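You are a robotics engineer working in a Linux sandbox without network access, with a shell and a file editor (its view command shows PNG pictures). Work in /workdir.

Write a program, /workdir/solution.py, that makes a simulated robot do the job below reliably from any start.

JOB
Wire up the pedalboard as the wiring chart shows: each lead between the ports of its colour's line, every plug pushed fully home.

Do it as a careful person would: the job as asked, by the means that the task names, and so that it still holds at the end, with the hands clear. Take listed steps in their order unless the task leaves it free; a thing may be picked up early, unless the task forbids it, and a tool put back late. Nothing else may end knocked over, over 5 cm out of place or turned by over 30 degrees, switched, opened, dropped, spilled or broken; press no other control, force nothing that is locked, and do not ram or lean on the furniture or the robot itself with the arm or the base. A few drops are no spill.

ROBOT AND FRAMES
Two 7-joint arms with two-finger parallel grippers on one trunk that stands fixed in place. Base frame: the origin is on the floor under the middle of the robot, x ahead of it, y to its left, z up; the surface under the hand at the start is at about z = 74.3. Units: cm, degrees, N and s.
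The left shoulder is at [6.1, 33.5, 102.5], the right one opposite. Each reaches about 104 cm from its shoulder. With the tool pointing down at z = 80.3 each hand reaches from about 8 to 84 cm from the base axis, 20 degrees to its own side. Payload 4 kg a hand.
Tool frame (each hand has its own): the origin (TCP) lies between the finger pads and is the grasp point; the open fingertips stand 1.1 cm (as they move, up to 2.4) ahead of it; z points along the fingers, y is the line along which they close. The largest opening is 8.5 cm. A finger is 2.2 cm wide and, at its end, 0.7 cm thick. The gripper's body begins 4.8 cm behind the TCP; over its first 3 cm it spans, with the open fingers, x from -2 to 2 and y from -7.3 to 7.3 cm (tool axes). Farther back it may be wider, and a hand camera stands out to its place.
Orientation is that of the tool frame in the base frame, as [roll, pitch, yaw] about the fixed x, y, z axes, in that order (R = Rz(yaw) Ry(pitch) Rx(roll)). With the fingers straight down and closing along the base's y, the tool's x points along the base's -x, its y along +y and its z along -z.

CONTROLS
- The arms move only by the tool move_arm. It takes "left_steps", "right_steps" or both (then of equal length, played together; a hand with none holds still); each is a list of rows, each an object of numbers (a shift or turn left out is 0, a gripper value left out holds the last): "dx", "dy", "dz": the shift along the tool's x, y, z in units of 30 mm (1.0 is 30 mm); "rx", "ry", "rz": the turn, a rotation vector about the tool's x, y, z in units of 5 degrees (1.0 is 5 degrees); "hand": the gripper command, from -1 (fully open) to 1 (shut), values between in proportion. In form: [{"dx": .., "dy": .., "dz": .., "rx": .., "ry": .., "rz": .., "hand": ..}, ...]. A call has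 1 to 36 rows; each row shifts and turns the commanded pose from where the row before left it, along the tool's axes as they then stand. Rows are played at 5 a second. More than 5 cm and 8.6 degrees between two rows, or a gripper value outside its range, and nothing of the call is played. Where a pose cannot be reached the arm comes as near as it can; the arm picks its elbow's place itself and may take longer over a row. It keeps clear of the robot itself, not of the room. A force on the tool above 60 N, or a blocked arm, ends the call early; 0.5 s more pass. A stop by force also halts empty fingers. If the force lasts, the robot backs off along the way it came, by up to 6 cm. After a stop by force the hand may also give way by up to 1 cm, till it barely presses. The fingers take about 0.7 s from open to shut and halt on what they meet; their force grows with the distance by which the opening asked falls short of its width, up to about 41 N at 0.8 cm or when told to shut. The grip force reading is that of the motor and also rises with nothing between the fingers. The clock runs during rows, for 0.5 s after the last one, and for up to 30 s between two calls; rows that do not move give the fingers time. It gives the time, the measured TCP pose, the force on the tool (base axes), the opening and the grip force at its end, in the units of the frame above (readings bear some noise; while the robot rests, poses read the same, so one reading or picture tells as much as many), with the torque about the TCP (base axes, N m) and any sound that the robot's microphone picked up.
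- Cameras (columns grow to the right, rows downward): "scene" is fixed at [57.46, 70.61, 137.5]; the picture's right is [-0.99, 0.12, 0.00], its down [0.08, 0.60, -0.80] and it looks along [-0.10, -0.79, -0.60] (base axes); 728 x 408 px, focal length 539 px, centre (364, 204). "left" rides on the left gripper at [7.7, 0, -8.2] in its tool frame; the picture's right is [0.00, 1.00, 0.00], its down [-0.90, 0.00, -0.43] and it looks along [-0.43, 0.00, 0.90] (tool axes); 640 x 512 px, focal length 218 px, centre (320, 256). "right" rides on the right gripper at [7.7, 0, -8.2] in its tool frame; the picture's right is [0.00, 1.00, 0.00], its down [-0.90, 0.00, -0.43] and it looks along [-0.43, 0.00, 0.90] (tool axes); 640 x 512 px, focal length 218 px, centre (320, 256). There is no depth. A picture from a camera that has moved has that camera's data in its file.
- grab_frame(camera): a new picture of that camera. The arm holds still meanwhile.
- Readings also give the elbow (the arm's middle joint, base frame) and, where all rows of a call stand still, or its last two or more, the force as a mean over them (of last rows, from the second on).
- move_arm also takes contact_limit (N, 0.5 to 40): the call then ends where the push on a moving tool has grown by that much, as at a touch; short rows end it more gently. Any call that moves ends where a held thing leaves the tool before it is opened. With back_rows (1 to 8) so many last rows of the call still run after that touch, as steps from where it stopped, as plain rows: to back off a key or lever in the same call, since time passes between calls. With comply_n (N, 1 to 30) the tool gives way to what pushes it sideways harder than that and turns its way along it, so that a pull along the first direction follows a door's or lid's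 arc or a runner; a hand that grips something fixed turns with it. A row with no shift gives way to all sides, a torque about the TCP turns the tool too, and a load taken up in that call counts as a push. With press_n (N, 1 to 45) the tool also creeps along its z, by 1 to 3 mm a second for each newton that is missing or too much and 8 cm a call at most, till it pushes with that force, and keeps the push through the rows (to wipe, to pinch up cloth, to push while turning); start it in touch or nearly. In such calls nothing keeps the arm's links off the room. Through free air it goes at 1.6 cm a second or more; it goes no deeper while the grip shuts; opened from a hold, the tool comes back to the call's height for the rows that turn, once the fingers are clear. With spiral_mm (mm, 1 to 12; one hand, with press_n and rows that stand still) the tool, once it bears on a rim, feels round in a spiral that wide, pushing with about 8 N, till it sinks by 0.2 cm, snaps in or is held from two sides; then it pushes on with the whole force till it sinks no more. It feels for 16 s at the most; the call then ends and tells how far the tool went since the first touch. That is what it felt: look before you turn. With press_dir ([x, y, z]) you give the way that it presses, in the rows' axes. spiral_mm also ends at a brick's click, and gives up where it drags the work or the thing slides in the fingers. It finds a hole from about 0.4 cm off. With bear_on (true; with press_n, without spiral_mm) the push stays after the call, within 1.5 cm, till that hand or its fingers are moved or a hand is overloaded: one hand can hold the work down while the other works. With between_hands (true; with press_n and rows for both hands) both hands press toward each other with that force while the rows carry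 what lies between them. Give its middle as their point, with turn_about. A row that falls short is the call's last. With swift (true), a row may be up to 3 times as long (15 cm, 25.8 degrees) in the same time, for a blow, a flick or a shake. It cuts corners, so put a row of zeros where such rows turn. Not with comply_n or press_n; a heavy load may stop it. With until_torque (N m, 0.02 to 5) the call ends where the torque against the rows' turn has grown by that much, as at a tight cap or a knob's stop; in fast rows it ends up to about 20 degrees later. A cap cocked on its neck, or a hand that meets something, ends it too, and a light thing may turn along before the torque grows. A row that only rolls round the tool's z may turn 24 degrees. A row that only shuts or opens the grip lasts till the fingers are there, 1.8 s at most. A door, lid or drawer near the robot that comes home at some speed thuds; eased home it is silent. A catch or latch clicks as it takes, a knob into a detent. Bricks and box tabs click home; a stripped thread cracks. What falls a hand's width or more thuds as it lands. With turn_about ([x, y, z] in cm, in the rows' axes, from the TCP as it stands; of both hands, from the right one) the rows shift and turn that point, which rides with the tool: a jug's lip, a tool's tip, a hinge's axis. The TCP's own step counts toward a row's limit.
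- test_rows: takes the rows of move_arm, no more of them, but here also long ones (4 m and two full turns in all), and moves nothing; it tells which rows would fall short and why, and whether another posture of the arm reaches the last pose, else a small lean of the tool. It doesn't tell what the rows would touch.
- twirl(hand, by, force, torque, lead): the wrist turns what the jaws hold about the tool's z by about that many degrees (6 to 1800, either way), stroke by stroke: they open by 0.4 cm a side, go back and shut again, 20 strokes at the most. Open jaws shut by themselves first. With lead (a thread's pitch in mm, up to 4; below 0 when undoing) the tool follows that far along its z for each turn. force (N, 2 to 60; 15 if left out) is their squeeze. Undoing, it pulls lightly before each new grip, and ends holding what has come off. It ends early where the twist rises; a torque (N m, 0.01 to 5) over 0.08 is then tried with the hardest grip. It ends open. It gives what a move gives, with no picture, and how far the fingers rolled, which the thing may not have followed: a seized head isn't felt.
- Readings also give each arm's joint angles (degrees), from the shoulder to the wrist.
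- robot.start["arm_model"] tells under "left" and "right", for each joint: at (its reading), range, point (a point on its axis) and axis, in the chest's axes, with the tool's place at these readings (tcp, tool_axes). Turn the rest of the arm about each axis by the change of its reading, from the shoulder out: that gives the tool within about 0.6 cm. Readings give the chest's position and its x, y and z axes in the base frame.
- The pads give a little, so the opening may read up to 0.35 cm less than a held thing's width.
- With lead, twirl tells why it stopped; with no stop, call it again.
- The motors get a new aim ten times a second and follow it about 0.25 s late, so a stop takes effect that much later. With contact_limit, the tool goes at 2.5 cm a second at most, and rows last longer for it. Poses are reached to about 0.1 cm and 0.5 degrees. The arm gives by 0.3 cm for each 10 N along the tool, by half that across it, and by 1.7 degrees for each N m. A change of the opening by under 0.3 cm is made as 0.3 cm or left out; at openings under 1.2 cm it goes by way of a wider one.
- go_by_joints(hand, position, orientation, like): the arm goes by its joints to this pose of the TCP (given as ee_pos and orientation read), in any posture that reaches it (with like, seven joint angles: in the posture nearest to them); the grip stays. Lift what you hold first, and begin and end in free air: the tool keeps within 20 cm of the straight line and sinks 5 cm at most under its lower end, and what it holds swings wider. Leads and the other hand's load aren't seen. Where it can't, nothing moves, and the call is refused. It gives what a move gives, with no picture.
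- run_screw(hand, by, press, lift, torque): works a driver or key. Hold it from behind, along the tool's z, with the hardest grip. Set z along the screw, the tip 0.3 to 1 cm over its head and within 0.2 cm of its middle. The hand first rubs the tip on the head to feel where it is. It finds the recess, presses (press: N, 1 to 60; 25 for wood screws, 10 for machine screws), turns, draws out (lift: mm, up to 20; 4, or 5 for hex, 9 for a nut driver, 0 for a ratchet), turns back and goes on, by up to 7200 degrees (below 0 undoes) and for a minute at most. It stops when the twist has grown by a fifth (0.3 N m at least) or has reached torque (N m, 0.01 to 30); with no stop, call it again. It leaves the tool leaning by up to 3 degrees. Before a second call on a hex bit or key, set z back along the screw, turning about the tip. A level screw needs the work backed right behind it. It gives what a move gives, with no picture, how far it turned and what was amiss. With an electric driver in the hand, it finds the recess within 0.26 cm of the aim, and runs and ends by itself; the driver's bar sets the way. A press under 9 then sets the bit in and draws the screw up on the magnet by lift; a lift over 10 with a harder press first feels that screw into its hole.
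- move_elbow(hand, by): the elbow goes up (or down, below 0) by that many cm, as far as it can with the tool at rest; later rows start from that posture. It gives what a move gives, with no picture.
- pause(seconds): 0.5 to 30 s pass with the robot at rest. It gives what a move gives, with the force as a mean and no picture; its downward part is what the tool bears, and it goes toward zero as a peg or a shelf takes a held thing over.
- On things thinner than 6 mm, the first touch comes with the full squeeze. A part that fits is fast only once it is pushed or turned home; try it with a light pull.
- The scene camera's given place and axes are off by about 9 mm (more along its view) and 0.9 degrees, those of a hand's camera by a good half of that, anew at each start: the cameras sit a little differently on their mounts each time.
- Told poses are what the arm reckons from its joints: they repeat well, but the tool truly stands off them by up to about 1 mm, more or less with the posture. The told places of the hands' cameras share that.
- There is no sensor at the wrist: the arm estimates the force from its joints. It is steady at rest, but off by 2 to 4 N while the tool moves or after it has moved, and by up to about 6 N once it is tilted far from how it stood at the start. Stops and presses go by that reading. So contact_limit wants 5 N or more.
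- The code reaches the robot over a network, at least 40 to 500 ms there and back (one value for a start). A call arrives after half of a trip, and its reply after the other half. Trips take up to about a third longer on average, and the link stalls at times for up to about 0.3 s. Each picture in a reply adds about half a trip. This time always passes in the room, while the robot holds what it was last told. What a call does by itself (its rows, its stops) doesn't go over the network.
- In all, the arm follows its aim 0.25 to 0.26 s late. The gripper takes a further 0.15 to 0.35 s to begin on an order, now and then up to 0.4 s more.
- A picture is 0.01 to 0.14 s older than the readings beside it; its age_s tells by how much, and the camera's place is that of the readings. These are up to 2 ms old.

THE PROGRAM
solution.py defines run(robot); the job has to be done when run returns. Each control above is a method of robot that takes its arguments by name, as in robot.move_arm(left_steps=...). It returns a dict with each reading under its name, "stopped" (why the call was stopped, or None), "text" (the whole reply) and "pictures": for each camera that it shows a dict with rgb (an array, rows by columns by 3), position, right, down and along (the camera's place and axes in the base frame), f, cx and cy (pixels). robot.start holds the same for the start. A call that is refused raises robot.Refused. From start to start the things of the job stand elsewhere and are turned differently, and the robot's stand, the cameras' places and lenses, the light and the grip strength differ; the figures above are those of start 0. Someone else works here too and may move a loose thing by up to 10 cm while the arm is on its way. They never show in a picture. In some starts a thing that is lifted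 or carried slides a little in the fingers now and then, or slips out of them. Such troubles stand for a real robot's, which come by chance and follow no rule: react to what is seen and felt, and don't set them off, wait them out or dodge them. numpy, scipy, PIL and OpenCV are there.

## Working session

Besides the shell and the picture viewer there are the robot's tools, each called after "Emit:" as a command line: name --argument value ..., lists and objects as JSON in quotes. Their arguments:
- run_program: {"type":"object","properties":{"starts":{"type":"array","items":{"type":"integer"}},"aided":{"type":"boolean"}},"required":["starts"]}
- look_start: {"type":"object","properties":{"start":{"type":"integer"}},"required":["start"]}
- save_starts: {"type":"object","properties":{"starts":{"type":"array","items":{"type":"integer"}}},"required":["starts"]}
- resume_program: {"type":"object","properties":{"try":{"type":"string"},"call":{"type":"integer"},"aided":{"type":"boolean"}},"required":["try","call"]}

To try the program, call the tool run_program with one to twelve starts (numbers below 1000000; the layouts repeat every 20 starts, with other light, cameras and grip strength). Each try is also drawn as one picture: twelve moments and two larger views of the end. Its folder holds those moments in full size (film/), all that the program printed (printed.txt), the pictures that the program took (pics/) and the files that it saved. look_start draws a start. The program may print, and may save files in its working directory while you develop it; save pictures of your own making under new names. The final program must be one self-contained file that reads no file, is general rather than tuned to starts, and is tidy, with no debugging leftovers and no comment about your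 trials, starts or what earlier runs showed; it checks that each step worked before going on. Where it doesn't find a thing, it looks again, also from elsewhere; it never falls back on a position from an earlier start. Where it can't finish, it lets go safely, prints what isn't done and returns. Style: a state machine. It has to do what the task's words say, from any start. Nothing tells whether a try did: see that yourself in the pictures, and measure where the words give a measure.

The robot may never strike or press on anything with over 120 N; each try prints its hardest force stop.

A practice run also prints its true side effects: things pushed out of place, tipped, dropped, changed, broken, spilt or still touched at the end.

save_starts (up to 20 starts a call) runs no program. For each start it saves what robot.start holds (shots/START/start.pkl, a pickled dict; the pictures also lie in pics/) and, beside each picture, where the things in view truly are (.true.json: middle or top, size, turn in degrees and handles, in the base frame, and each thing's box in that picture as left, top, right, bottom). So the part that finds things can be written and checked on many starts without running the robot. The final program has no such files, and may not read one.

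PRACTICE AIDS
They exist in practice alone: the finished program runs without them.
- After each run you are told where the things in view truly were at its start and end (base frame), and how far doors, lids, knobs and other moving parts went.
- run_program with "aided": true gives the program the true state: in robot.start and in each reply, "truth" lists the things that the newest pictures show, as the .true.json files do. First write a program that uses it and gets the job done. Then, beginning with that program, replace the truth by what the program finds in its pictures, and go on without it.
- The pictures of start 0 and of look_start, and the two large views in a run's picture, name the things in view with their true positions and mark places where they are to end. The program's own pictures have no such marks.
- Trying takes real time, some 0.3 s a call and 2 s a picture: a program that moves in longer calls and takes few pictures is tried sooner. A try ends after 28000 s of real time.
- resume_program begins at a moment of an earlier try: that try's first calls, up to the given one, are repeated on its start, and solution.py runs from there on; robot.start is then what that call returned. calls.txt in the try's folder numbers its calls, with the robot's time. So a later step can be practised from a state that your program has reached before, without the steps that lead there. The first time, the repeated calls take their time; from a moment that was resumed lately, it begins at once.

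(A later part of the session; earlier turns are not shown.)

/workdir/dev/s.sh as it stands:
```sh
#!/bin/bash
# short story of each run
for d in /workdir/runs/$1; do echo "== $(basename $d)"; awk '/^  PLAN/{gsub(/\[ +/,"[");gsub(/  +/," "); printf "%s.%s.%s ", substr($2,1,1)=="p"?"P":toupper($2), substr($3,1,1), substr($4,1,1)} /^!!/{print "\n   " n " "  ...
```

```bash
cd /workdir; ls; wc -l src/*.py; dev/s.sh '032*' 2>&1 | head -300
```

```text
__pycache__
dev
pics
runs
shots
solution.py
src
start0
  218 src/10_base.py
  158 src/20_arm.py
   86 src/30_board.py
   45 src/35_chart.py
  223 src/40_leads.py
  171 src/50_plan.py
  274 src/55_planner.py
  415 src/60_job.py
 1590 total
== 032_start9200
RELAY.r.w RELAY.l.w P.r.g P.l.g P.r.y P.l.y RELAY.l.r P.r.w P.r.w P.r.r P.l.r 
   284 !! Done: every plug is home in its port.

     SEATS {'-0.06, '-0.09, '-0.06, '-0.04, '-0.06, '-0.06, '-0.03, '0.02}
== 032_start9201
RELAY.l.w P.r.g P.l.g P.r.y P.l.y P.r.w P.l.w P.r.r P.l.r 
   250 !! Done: every plug is home in its port.

     SEATS {'-0.11, '-0.13, '-0.1, '-0.1, '-0.09, '-0.06, '-0.06, '-0.02}
== 032_start9202
RELAY.r.w 
   44 !! Setback in pick: the fingers have shut to 0.00 cm
RELAY.l.w TUG.l.w 
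   83 !! Setback in pick: the fingers have shut to 0.07 cm
TUG.l.w 
   100 !! Setback in pick: the fingers have shut to 0.07 cm
TUG.l.w 
   117 !! Setback in pick: the fingers have shut to 0.00 cm
TUG.l.w 
   134 !! Setback in pick: the fingers have shut to 0.00 cm
TUG.l.w RELAY.l.w P.r.g 
   186 !! Setback in aim: the green lead cannot be taken as it lies
RELAY.r.g P.r.g TUG.l.g P.l.g P.l.y P.l.y TUG.r.w RELAY.r.w P.l.w P.l.w P.l.r P.l.r 
   455 !! Done: every plug is home in its port.

     SEATS {'-0.07, '-0.07, '-0.02, '-0.04, '-0.01, '-0.0, '-0.0, '0.02}
== 032_start9203
RELAY.r.g RELAY.l.w RELAY.r.w P.r.g P.l.g P.r.y P.l.y spiral(188) P.r.w spiral(213) spiral(216) spiral(218) 
   218 !! Setback in insert: the white plug does not go into ECHO DC
TUG.r.w 
   243 !! Setback in pick: the fingers have shut to 0.04 cm
TUG.r.w P.r.w P.l.w P.r.r P.l.r 
   365 !! Done: every plug is home in its port.

     SEATS {'-0.04, '-0.07, '-0.1, '-0.06, '-0.06, '-0.06, '-0.02, '-0.02}
== 032_start9204
RELAY.r.w P.r.g spiral(71) P.l.g P.r.y P.l.y P.r.w P.r.w P.r.r P.l.r 
   244 !! Done: every plug is home in its port.

     SEATS {'-0.08, '-0.07, '-0.06, '-0.02, '-0.02, '-0.06, '-0.02, '0.04}
== 032_start9205
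RELAY.l.w RELAY.l.g P.r.g P.l.g P.r.y spiral(145) P.l.y P.r.w P.l.w P.r.r P.l.r 
   274 !! Done: every plug is home in its port.

     SEATS {'-0.03, '-0.06, '-0.04, '-0.04, '-0.0, '-0.02, '0.04, '0.02}
== 032_start9206
RELAY.l.g TUG.l.g RELAY.l.g 
   85 !! Setback in pick: the fingers met something 0.71 cm too high
RELAY.l.w RELAY.r.g 
   122 !! Setback in pick: the fingers met something 0.58 cm too high
TUG.r.g P.r.g 
   157 !! Setback in pick: the fingers met something 0.34 cm too high
P.l.g 
   171 !! Setback in aim: the green lead cannot be taken as it lies
RELAY.l.g P.r.g spiral(218) P.l.g P.r.y P.l.y TUG.l.w P.r.w P.l.w P.l.r P.l.r 
   409 !! Done: every plug is home in its port.

     SEATS {'-0.08, '-0.11, '-0.04, '-0.04, '-0.02, '-0.06, '-0.01, '0.02}
== 032_start9207
TUG.r.r 
   44 !! Setback in pick: the fingers have shut to 0.00 cm
TUG.r.r RELAY.r.r P.r.g 
   94 !! Setback in aim: the green lead cannot be taken as it lies
RELAY.r.g P.r.g P.r.g P.r.y P.l.y RELAY.l.r TUG.r.w P.r.w 
   256 !! Setback in aim: the white lead cannot be taken as it lies
RELAY.r.w P.r.w P.l.w P.r.r P.l.r 
   380 !! Done: every plug is home in its port.

     SEATS {'-0.11, '-0.13, '-0.08, '-0.08, '-0.08, '-0.08, '0.01, '-0.04}
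== 032_start9208
RELAY.l.w RELAY.r.w P.r.g P.l.g P.r.y P.l.y P.r.w P.r.w P.r.r P.l.r 
   265 !! Done: every plug is home in its port.

     SEATS {'-0.12, '-0.14, '-0.06, '-0.06, '-0.07, '-0.08, '-0.01, '-0.02}
== 032_start9209
P.r.g spiral(53) spiral(56) spiral(58) P.l.g spiral(83) P.r.y P.r.y 
   118 !! Setback in aim: the yellow lead cannot be taken as it lies
RELAY.r.y 
   131 !! Setback in aim: the yellow lead cannot be taken as it lies
TUG.r.y 
   144 !! Setback in aim: the yellow lead cannot be taken as it lies
TUG.r.y TUG.r.y 
   180 !! Setback in pick: the fingers met something 0.34 cm too high
TUG.l.y 
   194 !! Setback in aim: the yellow lead cannot be taken as it lies
P.r.w P.l.w TUG.l.y 
   257 !! Setback in pick: the fingers met something 0.29 cm too high
TUG.l.y P.l.y spiral(301) P.r.r spiral(327) P.l.r 
   361 !! Done: every plug is home in its port.

     SEATS {'-0.1, '-0.08, '-0.08, '-0.02, '0.01, '-0.06, '0.05, '-0.0}
```

```bash
cd /workdir; cat src/10_base.py src/20_arm.py src/30_board.py src/35_chart.py
```

```text
"""Wire a pedalboard as its chart shows.  Units: cm, degrees, N.

The job is a state machine (class Job, at the end):

    prepare -> find_board -> calibrate -> read_chart -> survey -> choose -> aim -> pick
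    pick -> carry -> line_up -> insert -> release -> survey     a plug goes into its port
    pick -> lay_down -> release -> survey                       a plug is moved to where it can be taken well
    survey -> inspect -> finish -> report                       no port is left free
    release or inspect -> press_home -> inspect                 a plug is in its port, but not home

A step that fails its check leads to recover, which lets go safely and looks at the table anew.
"""
from collections import Counter
from dataclasses import astuple, dataclass, replace
from functools import cached_property
from itertools import combinations, product

import cv2
import numpy as np
from scipy import ndimage
from scipy.optimize import least_squares
from scipy.spatial import cKDTree
from scipy.spatial.transform import Rotation

UP = np.array([0.0, 0.0, 1.0])
SIDE = {"left": 1.0, "right": -1.0}
SURFACE = 74.3          # rough height of the table, only for the first look

# The pedalboard in its own frame: x into the devices' fronts, y to the left, z up from the ports.
PORTS = {"POWER 1": 21.7, "POWER 2": 17.3, "FUZZ IN": 11.0, "FUZZ DC": 7.0, "FUZZ OUT": 3.0,
         "ECHO IN": -3.0, "ECHO DC": -7.0, "ECHO OUT": -11.0, "AMP INPUT": -18.8, "AMP PHONES": -24.8}
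PORT_HEIGHT = 4.5       # over the table
DEVICE_TOP = 2.3

TABLE_GREY = 130.0      # pictures are balanced so that the table has this level
HUES = {"red": (-2.0, 16.0, 0.55), "yellow": (50.0, 16.0, 0.55), "green": (135.0, 40.0, 0.42)}  # hue, room, saturation
COLOURS = (*HUES, "white")


class Trouble(Exception):
    """A step did not work out; the state machine decides how to go on."""


# ---------------------------------------------------------------- geometry

def unit(v):
    return np.asarray(v, float) / np.linalg.norm(v)


def direction(heading, pitch=0.0):
    h, p = np.radians([heading, pitch])
    return np.array([np.cos(h) * np.cos(p), np.sin(h) * np.cos(p), np.sin(p)])


def heading_of(v):
    return float(np.degrees(np.arctan2(v[1], v[0])))


def pitch_of(v):
    return float(np.degrees(np.arcsin(v[2])))


def wrap(angle):
    return (angle + 180.0) % 360.0 - 180.0


FINGERS_DOWN = np.diag([-1.0, 1.0, -1.0])


@dataclass(frozen=True)
class Pose:
    """A tool pose.  Upright, its camera looks along `heading`; `lean` swings the fingers
    forward and `roll` swings them to the left."""
    pos: np.ndarray
    heading: float = 0.0
    lean: float = 0.0
    roll: float = 0.0

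    @staticmethod
    def of(pos, axes):
        heading, pitch, roll = Rotation.from_matrix(axes @ FINGERS_DOWN).as_euler("ZYX", degrees=True)
        return Pose(np.array(pos, float), heading, -pitch, roll)

    @cached_property
    def axes(self):
        turn = Rotation.from_euler("ZYX", [self.heading, -self.lean, self.roll], degrees=True)
        return turn.as_matrix() @ FINGERS_DOWN

    def shifted(self, by):
        return replace(self, pos=self.pos + by)

    def at_height(self, z):
        return replace(self, pos=np.array([self.pos[0], self.pos[1], z]))

    def toward(self, other, share):
        mix = [a + share * (b - a) for a, b in zip(astuple(self), astuple(other))]
        return Pose(*mix)

    def to_base(self, points):
        return self.pos + np.asarray(points) @ self.axes.T

    def to_tool(self, points):
        return (np.asarray(points) - self.pos) @ self.axes

    def distance(self, other):
        """Four degrees count like one centimetre."""
        angle = np.degrees(Rotation.from_matrix(self.axes.T @ other.axes).magnitude())
        return np.linalg.norm(self.pos - other.pos) + angle / 4.0


@dataclass(frozen=True)
class Board:
    """The pedalboard's frame."""
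    origin: np.ndarray
    yaw: float

    @cached_property
    def axes(self):
        return np.column_stack([direction(self.yaw), direction(self.yaw + 90), UP])

    @property
    def table(self):
        return self.origin[2] - PORT_HEIGHT

    def to_base(self, points):
        return self.origin + np.asarray(points, float) @ self.axes.T

    def to_board(self, points):
        return (np.asarray(points) - self.origin) @ self.axes

    def port(self, name):
        return self.to_base([0.0, PORTS[name], 0.0])


class View:
    """One picture.  `mount` corrects the camera's told place: a shift and a turn in its own axes.
    `grey` is the colour in which this camera shows the table."""

    def __init__(self, picture, mount=np.zeros(6), grey=TABLE_GREY):
        self.picture, self.f = picture, picture["f"]
        self.centre = np.array([picture["cx"], picture["cy"]]) - 0.5
        self.remount(mount).balance(grey)

    def balance(self, grey):
        self.rgb = np.asarray(self.picture["rgb"], np.float32) * np.float32(TABLE_GREY / grey)
        self.masks = {}
        return self

    def remount(self, mount):
        told = np.column_stack([self.picture[k] for k in ("right", "down", "along")])
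        self.eye = self.picture["position"] + told @ mount[:3]
        self.axes = told @ Rotation.from_rotvec(mount[3:], degrees=True).as_matrix()
        return self

    def project(self, points):
        local = (np.asarray(points) - self.eye) @ self.axes
        depth = local[..., 2:]
        return np.where(depth > 1.0, self.centre + self.f * local[..., :2] / np.maximum(depth, 1.0), -1e4)

    def on_plane(self, pixels, point, normal):
        flat = (np.asarray(pixels) - self.centre) / self.f
        rays = np.concatenate([flat, np.ones_like(flat[..., :1])], -1) @ self.axes.T
        return self.eye + rays * (((point - self.eye) @ normal) / (rays @ normal))[..., None]

    def shows(self, points):
        """Whether the points lie in the part of the picture that the fingers leave free."""
        pixels = self.project(points)
        return ((pixels > 3.0) & (pixels < self.centre * [2.0, 1.04] - 3.0)).all(axis=-1)

    def mask(self, colour):
        """How much each pixel looks like a lead of this colour: about 0 on the table, 1 on the lead."""
        if colour not in self.masks:
            top, low = self.rgb.max(axis=2), self.rgb.min(axis=2)
            saturation = (top - low) / (top + 20.0)
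            if colour == "black":
                mask = np.clip((0.75 - top / TABLE_GREY) / 0.35, 0.0, 1.0)
            elif colour == "white":
                mask = np.log((low + 5.0) / (TABLE_GREY + 5.0)) / 0.4 - np.clip(saturation - 0.12, 0.0, None) * 6.0
                mask = np.clip(mask, -1.0, 1.5)
            else:
                hue, width, full = HUES[colour]
                off = np.abs(wrap(hue_and_saturation(self.rgb)[0] - hue))
                mask = np.clip((saturation - 0.1) / (full - 0.1), 0.0, 1.0) * np.clip((width - off) / 6.0, 0.0, 1.0)
            self.masks[colour] = mask.astype(np.float32)
        return self.masks[colour]

    def cords(self, colour):
        """Like the mask, but white counts only where it stands out from its surroundings."""
        if colour != "white":
            return self.mask(colour)
        if "ridges" not in self.masks:
            mask = self.mask(colour)
            around = cv2.medianBlur(np.uint8(100.0 * (mask + 1.0)), 45) / 100.0 - 1.0
            self.masks["ridges"] = np.float32(np.minimum(mask - around, mask + 0.3))
        return self.masks["ridges"]

    def sample(self, points, image=None):
        """The picture's values at a grid of points in space; zero outside it."""
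        return resample(self.rgb if image is None else image, self.project(points))


def resample(image, pixels):
    pixels = pixels.astype(np.float32)
    return cv2.remap(image, pixels[..., 0], pixels[..., 1], cv2.INTER_LINEAR)


def grid(origin, row_axis, col_axis, rows, cols):
    return origin + rows[:, None, None] * row_axis + cols[None, :, None] * col_axis


def flat_grid(origin, xs, ys):
    return grid(np.asarray(origin, float), *np.eye(3)[:2], xs, ys)


def hue_and_saturation(rgb):
    hsv = cv2.cvtColor(np.ascontiguousarray(rgb, np.float32) / 255.0, cv2.COLOR_RGB2HSV)
    return hsv[..., 0], hsv[..., 1] * (hsv[..., 2] > 0.14)


# ---------------------------------------------------------------- arms

UPPER_ARM, FOREARM, WRIST_TO_TCP = 42.1, 31.5, 31.0
FULL_GAP = 8.5


class Arm:
    """One arm with its gripper and camera.  `aim` follows the pose that it was last told to hold."""

    def __init__(self, robot, name):
        self.robot, self.name, self.side = robot, name, SIDE[name]
        self.reply = robot.start
        self.mount, self.grey = np.zeros(6), TABLE_GREY
        self.shoulder = np.add(robot.start["chest position"], robot.start["arm_model"][name]["point"][1])
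        self.aim = self.pose
        self.snapped = False
        self.touches = [0.0]            # how far above its seen height the fingers have met the table

    def read(self, what):
        return self.reply[f"{self.name}_{what}"]

    @property
    def pose(self):
        axes = Rotation.from_euler("xyz", self.read("orientation"), degrees=True).as_matrix()
        pose = Pose.of(self.read("ee_pos"), axes)
        return replace(pose, heading=self.unwrap(pose.heading))

    @property
    def gap(self):
        return self.read("finger_gap")

    @property
    def empty(self):
        """Whether the fingers have shut on nothing."""
        return self.gap < 0.12

    def unwrap(self, heading):
        """The last joint turns outward from straight ahead; give the heading on that side of its stop."""
        return wrap(heading - 100.0 * self.side) + 100.0 * self.side

    def slack(self, pose):
        """How well the pose can be held with the elbow up; below 0 it cannot."""
        span = pose.pos - WRIST_TO_TCP * pose.axes[:, 2] - self.shoulder
        length = np.linalg.norm(span)
        stretch = min(UPPER_ARM + FOREARM - 2.0 - length, length - 23.5)
        if stretch < 0:
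            return stretch
        along = (length ** 2 + FOREARM ** 2 - UPPER_ARM ** 2) / (2 * length)
        swing = np.degrees(np.arctan2(0.7 * np.sqrt(FOREARM ** 2 - along ** 2), along))
        twist = self.side * (self.unwrap(pose.heading) - heading_of(span))
        return min(stretch, (twist + swing - 8.0) / 3.0, (325.0 - twist) / 3.0)

    def cramped(self, pose):
        """Whether the wrist would be too near the shoulder."""
        return np.linalg.norm(pose.pos - WRIST_TO_TCP * pose.axes[:, 2] - self.shoulder) < 25.0

    def within_reach(self, pose):
        """The pose, moved toward the shoulder as far as needed."""
        for _ in range(40):
            if self.slack(pose) > 1.0 or self.cramped(pose):
                break
            pose = pose.shifted([-0.3, np.sign(self.shoulder[1] - pose.pos[1]), 0.0])
        return pose

    @property
    def twisted(self):
        """Whether the shoulder has swung over into a posture that soon meets a joint's stop."""
        joints = self.read("joint angles")
        return abs(joints[0]) > 110.0 or abs(joints[2]) > 110.0 or joints[1] < 0.0

    def park(self):
        """Rise, then go to the robot's own side, which also puts the joints in their usual posture."""
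        here, side = self.aim, self.side
        rest = Pose(np.array([40.0, 55.0 * side, SURFACE + 30.0]), 60.0 * side)
        self.move(self.within_reach(Pose(here.at_height(max(here.pos[2], SURFACE + 22.0)).pos, here.heading)),
                  Pose(np.array([np.clip(here.pos[0], 40.0, 48.0), here.pos[1], rest.pos[2]]), here.heading))
        try:
            self.call("go_by_joints", hand=self.name, position=rest.pos.tolist(),
                      orientation=[180.0, 0.0, wrap(180.0 + rest.heading)],
                      like=[-40.0 * side, 18.0, 10.0 * side, 90.0, -3.0 * side, 72.0, 150.0 - 28.0 * side])
        except self.robot.Refused:
            self.move(rest)
        self.aim = self.pose

    def call(self, control, **arguments):
        self.reply = getattr(self.robot, control)(**arguments)
        self.snapped |= "snap" in str(self.reply.get("heard"))
        return self.reply["stopped"]

    def play(self, rows, **options):
        return self.call("move_arm", **{f"{self.name}_steps": rows}, **options)

    def path(self, goals, step, turn=7.8):
        """Poses from the present aim through the goals, in straight lines."""
        path = [self.aim]
        for goal in goals:
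            start, goal = path[-1], replace(goal, heading=self.unwrap(goal.heading))
            angle = np.linalg.norm([goal.heading - start.heading, goal.lean - start.lean, goal.roll - start.roll])
            count = int(np.ceil(max(np.linalg.norm(goal.pos - start.pos) / step, angle / turn, 1) - 1e-6))
            path += [start.toward(goal, (k + 1) / count) for k in range(count)]
        return path

    def move(self, *goals, step=4.5, gap=None, **options):
        """Go through the poses; gives the reason if the move was stopped."""
        path = self.path(goals, step)
        rows = [self.row(a, b) for a, b in zip(path, path[1:])]
        if gap is not None:
            rows[0]["hand"] = self.opening(gap)
        for first in range(0, len(rows), 36):
            stopped = self.play(rows[first:first + 36], **options)
            if not stopped and first + 36 < len(rows) and self.pose.distance(path[first + 36]) > 1.5:
                stopped = "it fell short"
            if stopped:
                self.aim = self.pose
                return stopped
        self.aim = path[-1]
        return None

    def go(self, *goals, **options):
        """A move through free air, which has to arrive."""
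        stopped = self.move(*goals, **options)
        error = self.pose.distance(self.aim)
        if error > 0.35:
            self.aim = self.pose
        if stopped or error > 1.5:
            raise Trouble(f"the {self.name} arm did not arrive: {stopped or 'it fell short'}")

    def touch_down(self, pose, past=0.7):
        """Lower the hand to the pose, or a little past it, till it touches; gives how far above the pose it ends."""
        down = pose.axes[:, 2]
        for _ in range(2):      # a jump in the force reading can pass for a touch
            if not self.move(pose.shifted(-0.6 * down), step=0.6, contact_limit=6.0):
                self.move(pose.shifted(past * down), step=0.1, contact_limit=5.0)
                break
        return self.pose.pos[2] - pose.pos[2]

    def let_go(self):
        self.move(self.pose)        # takes the load off
        self.set_gap(max(self.gap + 0.7, 1.3))
        self.move(self.aim.shifted(-4.0 * self.aim.axes[:, 2]), step=1.5)

    @staticmethod
    def row(start, goal):
        shift = start.to_tool(goal.pos) / 3.0
        turn = Rotation.from_matrix(start.axes.T @ goal.axes).as_rotvec(degrees=True) / 5.0
        return dict(zip(("dx", "dy", "dz", "rx", "ry", "rz"), map(float, [*shift, *turn])))

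    @staticmethod
    def opening(gap):
        return float(np.clip(1.0 - 2.0 * gap / FULL_GAP, -1.0, 1.0))

    def set_gap(self, gap):
        self.play([{"hand": self.opening(gap)}])

    def look(self, gain=1.0):
        return View(self.robot.grab_frame(camera=self.name)["pictures"][self.name], self.mount, self.grey / gain)


# ---------------------------------------------------------------- finding the board

def pedal_colours(hue, saturation):
    """Which pixels have the orange of the fuzz, and which the blue of the echo."""
    return (hue > 10) & (hue < 32) & (saturation > 0.62), (hue > 200) & (hue < 240) & (saturation > 0.4)


def rough_board(view):
    """Find the two pedals side by side, seen from above: how well they fit, and the board's frame."""
    xs, ys = np.arange(15.0, 100.0, 0.5), np.arange(-60.0, 60.0, 0.5)
    points = flat_grid((SURFACE + PORT_HEIGHT + DEVICE_TOP) * UP, xs, ys)
    masks = np.float32(pedal_colours(*hue_and_saturation(view.sample(points))))
    offsets = flat_grid(np.zeros(3), *[np.arange(-20.0, 20.1, 0.5)] * 2)
    best = (0.0, None)
    for yaw in range(-45, 46, 2):
        local = Board(np.zeros(3), yaw).to_board(offsets)
        fits = []
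        for mask, middle in zip(masks, (PORTS["FUZZ DC"], PORTS["ECHO DC"])):
            outside = np.maximum(np.abs(local[..., 0] - 4.0) - 5.0, np.abs(local[..., 1] - middle) - 5.9)
            top, rim = outside < 0, (outside > 0) & (outside < 4.0)
            fits.append(cv2.filter2D(mask, -1, np.float32(top / top.sum() - rim / rim.sum())))
        score = np.minimum(*fits) + 0.5 * np.maximum(*fits) * (np.minimum(*fits) > 0.3)
        if score.max() > best[0]:
            place = points[np.unravel_index(score.argmax(), score.shape)]
            best = (score.max(), Board(place - DEVICE_TOP * UP, float(yaw)))
    return best


def dark_spots(view, points, radius):
    """Where a plane grid of points has round dark spots of this radius."""
    cell = np.linalg.norm(points[0, 1] - points[0, 0])
    grey = cv2.GaussianBlur(view.sample(points).max(axis=2), (0, 0), 0.2 * radius / cell)
    size = int(round(1.65 * radius / cell))
    rows, cols = np.mgrid[-size:size + 1, -size:size + 1]
    reach = np.hypot(rows, cols)
    around = cv2.erode(grey, (np.abs(reach - size + 0.5) < 0.7).astype(np.uint8))
    depth = (around - cv2.GaussianBlur(grey, (0, 0), 0.285 * radius / cell)) / (around + 15.0)
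    places = np.argwhere((depth > 0.12) & (depth == ndimage.maximum_filter(depth, 2 * size + 1))).astype(float)
    for place in places:
        rim = around[int(place[0]), int(place[1])]
        for _ in range(3):
            patch = cv2.getRectSubPix(grey, reach.shape, (place[1], place[0]))
            weight = np.clip((rim - patch) / max(rim - patch.min(), 1.0) - 0.2, 1e-6, 0.45) * (reach < size - 1)
            place += np.array([(weight * rows).sum(), (weight * cols).sum()]) / weight.sum()
    return points[0, 0] + places @ (np.array([points[1, 0], points[0, 1]]) - points[0, 0])


def match_ports(view, board, span):
    """Shift the board by up to `span` till its row of ports lies on dark spots: port -> pixel."""
    face = grid(board.origin, UP, board.axes[:, 1], np.arange(-4.5, 4.5, 0.06), np.arange(-33.0, 30.0, 0.06))
    spots = view.project(dark_spots(view, face, 0.35))
    if len(spots) < 4:
        return {}
    tree = cKDTree(spots)
    ys = np.array(list(PORTS.values()))
    best = np.zeros(4)
    for reach, count, limit in ((span, 15, 7.0), (span / 4.0, 9, 3.0)):
        steps = np.linspace(-reach, reach, count)
        tries = best + np.stack(np.meshgrid(steps[::2], steps, steps / 2.0, steps[::2] / 35.0), -1).reshape(-1, 4)
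        x, y, z, slant = tries.T[:, :, None]
        local = np.stack([x + slant * ys, y + ys, z + 0.0 * ys], -1)
        miss, nearest = tree.query(view.project(board.to_base(local)), distance_upper_bound=limit)
        k = np.argmin((np.minimum(miss, limit) ** 2).sum(axis=1))
        best = tries[k]
    found = {name: spots[spot] for name, spot, off in zip(PORTS, nearest[k], miss[k]) if off < 2.5}
    return found if len(found) >= 4 else {}


def fit_board(board, sightings):
    """Fit the board's place and each camera's mount to sightings: (hand, view, port -> pixel)."""
    hands = list(SIDE)

    def unpack(p):
        return Board(board.origin + p[:3], board.yaw + p[3]), dict(zip(hands, p[4:16].reshape(2, 6)))

    def errors(p):
        moved, mounts = unpack(p)
        parts = [p[4:16] / 0.5, p[16:] / 0.04]
        for (hand, view, ports), wobble in zip(sightings, p[16:].reshape(-1, 3)):
            points = moved.to_base([[0.0, PORTS[name], 0.0] for name in ports]) + wobble
            parts.append((view.remount(mounts[hand]).project(points) - list(ports.values())).ravel() / 0.35)
        return np.concatenate(parts)

    fit = least_squares(errors, np.zeros(16 + 3 * len(sightings)), loss="soft_l1", f_scale=1.5)
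    return *unpack(fit.x), 0.35 * np.median(np.abs(errors(fit.x)[len(fit.x) - 4:]))


# ---------------------------------------------------------------- reading the chart

def chart_dots(view, board, up):
    """The chart's row of dots, one for each port from left to right, in a plane near the chart's own."""
    left = board.axes[:, 1]
    sheet = grid(board.to_base([29.0, 0.0, 12.5]), up, left, np.arange(-8.0, 20.0, 0.1), np.arange(-45.0, 35.0, 0.1))
    spots = dark_spots(view, sheet, 0.55)
    spots = spots[np.argsort(-spots @ left)]
    for first, last in combinations(spots, 2):
        length = np.linalg.norm(last - first)
        if not 24.0 < length < 50.0:
            continue
        along = (spots - first) @ (last - first) / length
        off = np.linalg.norm(np.cross(spots - first, last - first), axis=1) / length
        dots = spots[(off < 0.3) & (along > -0.1) & (along < length + 0.1)]
        if len(dots) == len(PORTS):
            hue, saturation = hue_and_saturation(view.sample((dots[None, :-1] + dots[None, 1:]) / 2.0))
            orange, blue = pedal_colours(hue[0], saturation[0])
            if orange[2:4].all() and blue[5:7].all():
                return dots
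    return None


def read_wiring(view, board):
    """Which line leaves which dot of the chart: colour -> its two ports.  None if that is not clear."""
    up = direction(board.yaw, 70.0)
    dots = chart_dots(view, board, up)
    if dots is None:
        return None
    along, scale = unit(dots[-1] - dots[0]), np.linalg.norm(dots[-1] - dots[0]) / 34.0
    below, beside = scale * np.linspace(2.4, 3.6, 9), scale * np.linspace(-1.2, 1.2, 25)
    strips = [grid(dot, -up, along, below, beside) for dot in dots]
    marks = {colour: [view.sample(strip, view.mask(colour)).mean(axis=0).max() for strip in strips] for colour in HUES}
    plain = np.max(list(marks.values()), axis=0) < 0.3
    greys = [view.sample(strip).mean(axis=(0, 2)) for strip in strips]
    marks["white"] = plain * np.array([5.0 * np.ptp(grey) / grey.max() for grey in greys])    # by its dark outline
    wiring = {}
    for colour, mark in marks.items():
        third, *ends = np.argsort(mark)[-3:]
        if mark[ends[0]] < max(0.3, 2.0 * mark[third]):
            return None
        wiring[colour] = tuple(list(PORTS)[end] for end in sorted(ends))
    return wiring if len({port for ports in wiring.values() for port in ports}) == 2 * len(wiring) else None
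```

```bash
cd /workdir; cat src/40_leads.py src/50_plan.py
```

```text
# ---------------------------------------------------------------- finding the plugs

@dataclass(frozen=True)
class Kind:
    """The measures of one kind of lead."""
    radius: float       # of a plug's body
    body: float         # its length
    pin: float
    cord: float         # radius
    length: float       # of the cord
    hold: float         # how far behind the body's front the pads' middle belongs


JACK = Kind(radius=0.65, body=3.7, pin=3.0, cord=0.28, length=33.0, hold=2.45)
BARREL = Kind(radius=0.55, body=2.65, pin=0.9, cord=0.19, length=40.0, hold=1.6)
BOOT = 0.95             # the black sleeve between body and cord


@dataclass(frozen=True)
class Plug:
    colour: str
    kind: Kind
    front: np.ndarray   # where the pin leaves the body
    axis: np.ndarray
    score: float = 0.0

    def point(self, behind):
        return self.front - np.multiply.outer(behind, self.axis)

    def placed(self, middle, axis):
        return replace(self, front=middle + axis * self.kind.body / 2.0, axis=axis)

    @property
    def middle(self):
        return self.point(self.kind.body / 2.0)

    @property
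    def grip(self):
        return self.point(self.kind.hold)

    @property
    def tail(self):
        return self.point(self.kind.body + BOOT)


def table_grey(view, board):
    points = board.to_base(flat_grid(-PORT_HEIGHT * UP, np.arange(-28.0, -4.0), np.arange(-28.0, 24.0)))
    return np.median(view.sample(points, np.float32(view.picture["rgb"]))[view.shows(points)], axis=0)


def outline_scores(view, plug, middles, axes, slack):
    """How well each pose of the plug lies on the edges in the picture, give or take `slack`:
    marks up to 1 for its sides, its front, its back, its boot and its filling."""
    kind, half = plug.kind, plug.kind.body / 2.0
    rays = middles - view.eye
    distance = np.linalg.norm(rays, axis=1, keepdims=True)
    across = np.cross(axes, rays / distance)
    sine = np.maximum(np.linalg.norm(across, axis=1, keepdims=True), 0.3)
    slant = (axes * rays).sum(axis=1, keepdims=True) / distance / sine
    pixel = distance / view.f
    wide = np.maximum(slack, 0.7 * pixel)
    long = np.minimum(wide / sine, 0.45)
    radius, end = kind.radius + 0.4 * pixel, half + 0.5 * pixel / sine      # blur makes the body look larger

    def values(along, side, colour=plug.colour):
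        along, side = np.broadcast_arrays(along, side)
        points = middles[:, None] + along[..., None] * axes[:, None] + side[..., None] * (across / sine)[:, None]
        return view.sample(points, view.mask(colour))

    def step(inner, outer):
        return np.clip(inner - outer, -0.3, 1.0).mean(axis=1)

    along, sign = np.tile(np.linspace(0.3 - half, half - 0.3, 5), 2), np.repeat([-1.0, 1.0], 5)
    sides = step(values(along, sign * (radius - wide)), values(along, sign * (radius + wide)))
    edge, side = end + 0.7 * kind.radius * np.abs(slant), np.array([-0.65, 0.65]) * kind.radius
    front = step(values(edge - long, side), values(edge + long, side))
    edge, side = -end + slant * np.where(slant > 0, 0.4, kind.radius), np.array([-0.15, 0.0, 0.15])
    back = step(values(edge + long, side), values(edge - long, side))
    edge = -half - BOOT + 0.25 * slant
    boot = step(values(edge - long, side / 2.0), values(edge + long, side / 2.0))
    boot = (boot + values(edge + 0.35, side / 2.0, "black").mean(axis=1)) / 2.0
    filling = np.clip(values(along, sign * 0.15 + 0.0 * wide) * 1.5 + 0.5 * (plug.colour == "white"), 0.0, 1.0)
    return np.stack([sides, front, back, boot, filling.mean(axis=1)], axis=1)


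OUTLINE_WEIGHTS = np.array([0.4, 0.12, 0.18, 0.2, 0.1])


def fit_plug(views, plug, spread, rounds=7, slack=0.3):
    """Move the plug onto its outline in the views.  `spread` gives the room to search in:
    along it, across it, in height (cm), in heading and in pitch (degrees)."""
    random = np.random.default_rng(0)
    frame = np.array([unit(plug.axis * [1, 1, 0]), unit(np.cross(UP, plug.axis)), UP])
    angles = np.array([heading_of(plug.axis), pitch_of(plug.axis)])

    def poses(tries):
        return plug.middle + tries[:, :3] @ frame, direction(*(angles + tries[:, 3:]).T).T

    mean, cover = np.zeros(5), np.diag(np.square(spread) + 1e-9)
    for _ in range(rounds):
        tries = mean + random.standard_normal((160, 5)) @ np.linalg.cholesky(cover).T
        tries[0] = mean
        scores = sum(outline_scores(view, plug, *poses(tries), slack) for view in views) @ OUTLINE_WEIGHTS
        best = tries[np.argsort(scores - 0.002 * len(views) * np.abs(angles[1] + tries[:, 4]))[-16:]]
        mean, cover, slack = best.mean(axis=0), 1.3 * np.cov(best.T) + 0.15 * cover, 0.7 * slack
    middle, axis = poses(mean[None])
    marks = np.mean([outline_scores(view, plug, middle, axis, 0.18)[0] for view in views], axis=0)
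    score = min(marks @ OUTLINE_WEIGHTS, 0.3 + 1.2 * marks[[0, 2, 3, 4]].min())
    return replace(plug.placed(middle[0], axis[0]), score=float(score))


def slide_marks(view, plug, back, forth):
    """Shifts of the plug along its axis, and the marks of its outline at each."""
    shifts = np.arange(-back, forth, 0.02)
    middles, axes = plug.middle + np.outer(shifts, plug.axis), np.tile(plug.axis, (len(shifts), 1))
    return shifts, ndimage.gaussian_filter1d(outline_scores(view, plug, middles, axes, 0.12), 4.0, axis=0)


def protrusion_in(views, plug):
    """How far the plug stands out from where it would be when home; None if it is not in its port."""
    found = []
    for view in views:
        if view.shows(plug.point(np.array([1.0, plug.kind.body + BOOT + 1.0]))).all():
            shifts, marks = slide_marks(view, plug, plug.kind.pin, 0.5)
            marks = marks[:, [0, 2, 3, 4]]
            k = marks.sum(axis=1).argmax()
            if marks[k].min() > 0.4:
                found.append(-shifts[k])
    return float(np.median(found)) if found else None


def plug_guesses(view, colour, kind, height, middle, size):
    """Likely poses of level plugs at this height, in a rectangle of the table."""
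    cell = 0.15
    points = flat_grid([*middle[:2], height], *[np.arange(-half, half, cell) for half in size])
    mask = cv2.GaussianBlur(np.clip(view.sample(points, view.cords(colour)), 0.0, 1.0), (0, 0), 0.8)
    reach = np.hypot(*np.mgrid[-9:10, -9:10]) * cell
    core = cv2.erode(mask, (reach < 0.65 * kind.radius).astype(np.uint8))
    thick = cv2.GaussianBlur(core, (0, 0), 2.5) - ndimage.uniform_filter(mask, 35)
    peaks = (thick > 0.06) & (thick == ndimage.maximum_filter(thick, 9)) & view.shows(points)
    places = points[peaks][np.argsort(-thick[peaks])[:25]]
    axes = np.repeat(direction(np.arange(0.0, 360.0, 10.0), np.zeros(36)).T, 9, axis=0)
    shifts = np.tile(np.linspace(-1.2, 1.2, 9), 36)[:, None] * axes
    guesses = []
    for place in places:
        plug = Plug(colour, kind, place, axes[0])
        scores = outline_scores(view, plug, place + shifts, axes, 0.3) @ OUTLINE_WEIGHTS
        k = scores.argmax()
        if scores[k] > 0.4:
            guesses.append(replace(plug.placed(place + shifts[k], axes[k]), score=scores[k]))
    return guesses


def raise_guess(views, guess, eye):
    """Move a guess toward the eye that made it, and tilt it, till the views agree on it."""
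    lifts, pitches = [part.ravel() for part in np.meshgrid(np.arange(0.0, 6.0, 0.2), np.arange(-24.0, 25.0, 12.0))]
    middles = guess.middle + np.outer(lifts / (eye[2] - guess.middle[2]), eye - guess.middle)
    axes = direction(heading_of(guess.axis) + 0.0 * pitches, pitches).T
    scores = np.mean([outline_scores(view, guess, middles, axes, 0.3) for view in views], axis=0) @ OUTLINE_WEIGHTS
    k = np.argmax(scores - 0.01 * lifts - 0.001 * np.abs(pitches))
    return guess.placed(middles[k], axes[k])


def find_plugs(views, colour, kind, table, middle, size):
    """The plugs of one colour that the views agree on, best first."""
    level, found = table + kind.radius, []
    for first in views:
        for guess in plug_guesses(first, colour, kind, level, middle, size):
            seen = [view for view in views if view.shows(guess.point(np.array([0.0, kind.body + BOOT]))).all()]
            if len(seen) > 1:
                guess = raise_guess(seen, guess, first.eye)
            if seen and all(np.linalg.norm(guess.middle - other.middle) > 0.5 or other.score < 0.7 for other in found):
                depth = float(len(seen) > 1)
                found.append(fit_plug(seen, guess, [0.25, 0.15, 0.2 * depth, 5.0, 6.0 * depth]))
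    plugs = []
    for plug in sorted(found, key=lambda plug: -plug.score):
        if all(np.linalg.norm(plug.middle - other.middle) > 1.0 for other in plugs):
            plugs.append(plug)
    return plugs


def trace_cord(view, colour, start, heading, length):
    """Follow a cord over the table from a point on it: its course in steps of 1 cm."""
    image = cv2.GaussianBlur(np.clip(view.cords(colour), 0.0, 1.0), (0, 0), 1.0)
    turns = np.array([-24.0, -12.0, -5.0, 0.0, 5.0, 12.0, 24.0])
    paths = (start + np.outer([-0.3, 0.0, 0.3], direction(heading + 90.0)))[:, None]
    headings, scores, best = np.full(3, heading), np.zeros(3), (0.0, paths[1])
    for _ in range(int(length)):
        parent = np.repeat(np.arange(len(paths)), len(turns))
        turn = np.tile(turns, len(paths))
        headings = headings[parent] + turn
        steps = direction(headings, 0.0 * headings).T
        points = paths[parent, -1][:, None] + np.array([0.5, 1.0])[:, None] * steps[:, None]
        scores = scores[parent] + view.sample(points, image).mean(axis=1) - 0.25 - (turn / 60.0) ** 2
        order = np.argsort(-scores)
        cells = np.round(np.column_stack([points[order, 1, :2] / 0.15, headings[order] / 8.0]))
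        keep = order[np.sort(np.unique(cells, axis=0, return_index=True)[1])[:80]]
        paths = np.concatenate([paths[parent[keep]], points[keep, 1:]], axis=1)
        headings, scores = headings[keep], scores[keep]
        if scores[0] > best[0]:
            best = (scores[0], paths[0])
    return best[1]


def cord_piece(plug, course, behind):
    """A place on the plug's cord, described like a plug so that it can be taken like one."""
    kind = replace(plug.kind, radius=plug.kind.cord, body=0.0, pin=0.0, hold=0.0)
    return Plug(plug.colour, kind, course[behind], unit(course[behind - 2] - course[behind + 2]))


def fit_cord(views, piece):
    """Move a piece of cord sideways, up and round till it lies on the cord in every view."""
    side, lift, turn = [part.ravel() for part in np.meshgrid(
        np.arange(-1.5, 1.5, 0.05), np.arange(0.0, 2.5, 0.15), np.arange(-24.0, 25.0, 6.0))]
    middles = piece.front + np.outer(side, unit(np.cross(UP, piece.axis))) + np.outer(lift, UP)
    axes = direction(heading_of(piece.axis) + turn, 0.0 * turn).T
    points = middles[:, None] + np.linspace(-1.3, 1.3, 7)[:, None] * axes[:, None]
    images = [cv2.GaussianBlur(np.clip(view.cords(piece.colour), 0.0, 1.0), (0, 0), 1.5) for view in views]
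    scores = np.mean([view.sample(points, image).mean(axis=1) for view, image in zip(views, images)], axis=0)
    k = np.argmax(scores - 0.03 * lift - 0.02 * np.abs(side))
    return replace(piece, front=middles[k], axis=axes[k], score=float(scores[k]))


# ---------------------------------------------------------------- room for the hand

FINGERTIP = 2.39        # ahead of the TCP while the fingers are nearly shut

# What stands on the pedalboard, in its frame: x from, x to, y from, y to, top.
SOLIDS = [(-1.2, 11.0, -31.0, 26.4, -1.9), (0.0, 10.0, -12.8, 24.0, 2.4), (1.9, 10.0, -12.8, 12.9, 4.0),
          (0.0, 10.0, -28.6, -15.2, 7.5), (2.0, 10.0, -28.6, -15.2, 9.8)]


def hand_outline(gap):
    """Points on the outside of the gripper and its camera, in the tool frame."""
    half = gap / 2.0
    heights = np.arange(0.0, 12.1, 0.35)
    widths = np.interp(heights, [0.0, 0.7, 3.8, 4.6, 9.2, 12.0],
                       [half + 0.7, half + 1.3, half + 1.3, half + 3.1, 6.25 + 0.19 * gap, 4.0])
    depths = np.interp(heights, [0.0, 5.0, 7.2], [1.1, 1.2, 2.0])
    points = [(x * depth, y * width, height) for height, width, depth in zip(heights, widths, depths)
              for x in (-1, 1) for y in (-1, -0.5, 0, 0.5, 1)]
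    points += [(x, y, 10.8) for x in (-5.5, -3.5, 6.5, 8.5, 10.0) for y in (-2.0, 2.0)]
    return np.array(points) * [1.0, 1.0, -1.0] + [0.0, 0.0, FINGERTIP]


def clearance(pose, gap, board, seated=()):
    """The distance between the hand and the pedalboard with the plugs that sit in it."""
    boxes = np.array(SOLIDS + [(-5.0, 0.0, PORTS[port] - 0.7, PORTS[port] + 0.7, 0.7) for port in seated])
    x, y, z = board.to_board(pose.to_base(hand_outline(gap))).T[:, :, None]
    outside = np.stack([np.maximum(boxes[:, 0] - x, x - boxes[:, 1]),
                        np.maximum(boxes[:, 2] - y, y - boxes[:, 3]), z - boxes[:, 4]])
    return (np.linalg.norm(np.maximum(outside, 0.0), axis=0) + np.minimum(outside.max(axis=0), 0.0)).min()


def occupied(views, points, colours):
    """Which of a grid of points lie on a lead in every view that shows them."""
    shown = [view.shows(points) for view in views]
    taken = np.zeros(points.shape[:-1], bool)
    for colour in colours:
        hits = [(view.sample(points, view.cords(colour)) > 0.45) | ~seen for view, seen in zip(views, shown)]
        taken |= np.all(hits, axis=0)
    return taken & np.any(shown, axis=0)


@dataclass(frozen=True)
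class Grasp:
    """A way to take a plug or a piece of cord: the hand, its pose at the bottom, its opening."""
    arm: Arm
    plug: Plug
    pose: Pose
    gap: float
    shallow: bool       # the fingertips stay off the table, so that they pass over a thin cord

    def held(self, pose=None):
        """The plug in the tool frame, once the fingers have shut at the pose."""
        pose = pose or self.pose
        forward = -np.sign(self.plug.axis @ pose.axes[:, 0])
        return replace(self.plug, front=pose.to_tool(self.plug.front) * [1.0, 0.0, 1.0],
                       axis=np.array([-forward, 0.0, 0.0]))

    def crowding(self, views, table):
        """The area (cm2) of other cords where the fingers come down."""
        plug, heading, cell = self.plug, self.pose.heading, 0.1
        sideways = np.arange(-self.gap / 2.0 - 0.6, self.gap / 2.0 + 0.61, cell)
        bottom = np.array([*plug.grip[:2], max(plug.grip[2] - plug.kind.radius - 0.7, table)])
        floor = grid(bottom, direction(heading), direction(heading + 90.0), np.arange(-1.2, 1.21, cell), sideways)
        taken = np.zeros(floor.shape[:2], bool)
        for height in (0.25, 0.7, 1.3, 2.0, 3.0, 4.0)[2 if self.shallow else 0:]:
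            taken |= occupied(views, floor + height * UP, [other for other in COLOURS if other != plug.colour])
            if height < 1.0:
                taken |= occupied(views, floor + height * UP, [plug.colour]) & (abs(sideways) > plug.kind.radius + 0.6)
        return taken.sum() * cell ** 2


def grasp_from_above(arm, plug, gap, turn, roll, shallow):
    """`turn` is 0 with the camera over the cord and 180 with it over the pin.
    The fingers go as deep as the table under the plug lets them."""
    pose = Pose(plug.grip, arm.unwrap(heading_of(plug.axis) + turn), pitch_of(plug.axis) * (-1 if turn else 1), roll)
    past = (plug.kind.radius - (gap / 2.0 + 0.7) * abs(np.sin(np.radians(roll)))) / np.cos(np.radians(roll))
    return Grasp(arm, plug, pose.shifted((past - FINGERTIP - 0.3 * shallow) * pose.axes[:, 2]), gap, shallow)


def holding_pose(held, front, axis, roll=0.0):
    """The tool pose that puts the held plug's front and axis there."""
    axes = Pose(front, heading_of(axis) + (0.0 if held.axis[0] < 0 else 180.0), 0.0, roll).axes
    axes = Rotation.align_vectors([axis], [axes @ held.axis])[0].as_matrix() @ axes
    return Pose.of(front - axes @ held.front, axes)


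def plugging_roll(arm, held, board, port, seated):
    """The least roll with which this hand can push the held plug into the port, or None."""
    for roll in (0.0, 8.0, -8.0, 15.0, -15.0, 22.0, -22.0):
        pose = holding_pose(held, board.port(port), board.axes[:, 0], roll)
        if arm.slack(pose) > 1.0 and clearance(pose, 2.0 * held.kind.radius + 0.7, board, seated) > 0.2:
            return roll
    return None


# Parts of the table, in the pedalboard's frame: x from, x to, y from, y to.
TABLE_AREA = (-34.5, -1.2, -50.0, 28.2)
WORK_AREA = (-29.0, -7.5, -33.0, 24.0)      # where plugs are laid down
LOOP_DEPTH = 19.0       # how far a lead that is plugged in at both ends stands out from the devices


def inside(area, points):
    """How far inside the area the points of the pedalboard's frame lie; below 0 they are outside."""
    x, y = points[..., 0], points[..., 1]
    return np.minimum.reduce([x - area[0], area[1] - x, y - area[2], area[3] - y])


class Room:
    """How much room to spare a plug of one colour would have at each place of the table."""
    CELL = 0.25

    def __init__(self, views, board, colour, loops):
        """`loops` are the pairs of ports of the leads that are or will be in the way."""
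        self.board = board
        self.corner = np.array([-45.0, -50.0])
        local = flat_grid([*self.corner, -PORT_HEIGHT], *[np.arange(0.0, size, self.CELL) for size in (50.0, 95.0)])
        x, y = local[..., 0], local[..., 1]
        others = [other for other in COLOURS if other != colour]
        taken = np.any([occupied(views, board.to_base(local) + height * UP, others)
                        for height in (0.25, 0.7, 1.3, 2.0, 3.0)], axis=0)
        near, _, right, left = WORK_AREA
        taken &= (x > near - 3.0) & (x < -2.0) & (y > right - 1.5) & (y < left + 3.0)
        for ports in loops:
            taken |= (x > 2.0 - LOOP_DEPTH) & (y < PORTS[ports[0]]) & (y > PORTS[ports[1]])
        self.spare = np.minimum(ndimage.distance_transform_edt(~taken) * self.CELL - 2.2, inside(WORK_AREA, local))

    def at(self, points):
        cells = (self.board.to_board(points)[..., :2] - self.corner) / self.CELL
        return ndimage.map_coordinates(self.spare, np.moveaxis(cells, -1, 0), order=1, mode="nearest")

    def spots(self, spacing=1.5):
        near, far, right, left = WORK_AREA
        local = flat_grid(-PORT_HEIGHT * UP, np.arange(near, far, spacing), np.arange(right, left, spacing))
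        return self.board.to_base(local.reshape(-1, 3))


def dragged(plug, piece, behind, shifts):
    """Where the plug's grip ends up if its cord is taken `behind` cm from it and shifted, and whether
    that can be told: a short, stiff length of cord steers the plug, a long one only pulls it."""
    start = plug.grip
    span = np.linalg.norm((start - piece.front)[:2])
    along = shifts @ piece.axis
    sideways = shifts - np.outer(along, piece.axis)
    size = np.linalg.norm(sideways, axis=1)
    lag = np.minimum(size, min((behind + 2.0) ** 3 / 250.0, 0.7 * (behind + 2.0)))
    steered = start + shifts - sideways * (lag / np.maximum(size, 0.01))[:, None]
    steered -= np.outer(0.6 * lag ** 2 / (behind + 2.0), piece.axis)
    to_plug = (start - piece.front - shifts) * [1.0, 1.0, 0.0]
    distance = np.linalg.norm(to_plug, axis=1)
    pulled = start - np.maximum(distance - span, 0.0)[:, None] * (plug.axis + to_plug / distance[:, None]) / 2.0
    if behind < 9.0:
        return steered, along < 10.0 - behind
    return pulled, distance > span


def shoved(plug, length, start, ends):
    """Where the plug's grip ends up if a point `length` cm along its cord goes from `start` to one of `ends`."""
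    to_ends = (ends - plug.tail) * [1.0, 1.0, 0.0]
    spans = np.linalg.norm(to_ends, axis=1)
    pushed = 0.8 * np.maximum(np.linalg.norm(start - plug.tail) - spans, 0.0)
    pulled = np.maximum(spans - length, 0.0) / np.maximum(spans, 0.01)
    return plug.grip + np.outer(pushed, plug.axis) + pulled[:, None] * to_ends


def distance_to_lines(point, starts, ends):
    spans = (ends - starts)[..., :2]
    offsets = (point - starts)[..., :2]
    shares = np.clip((offsets * spans).sum(axis=-1) / np.maximum((spans ** 2).sum(axis=-1), 0.01), 0.0, 1.0)
    return np.linalg.norm(offsets - shares[..., None] * spans, axis=-1)
```

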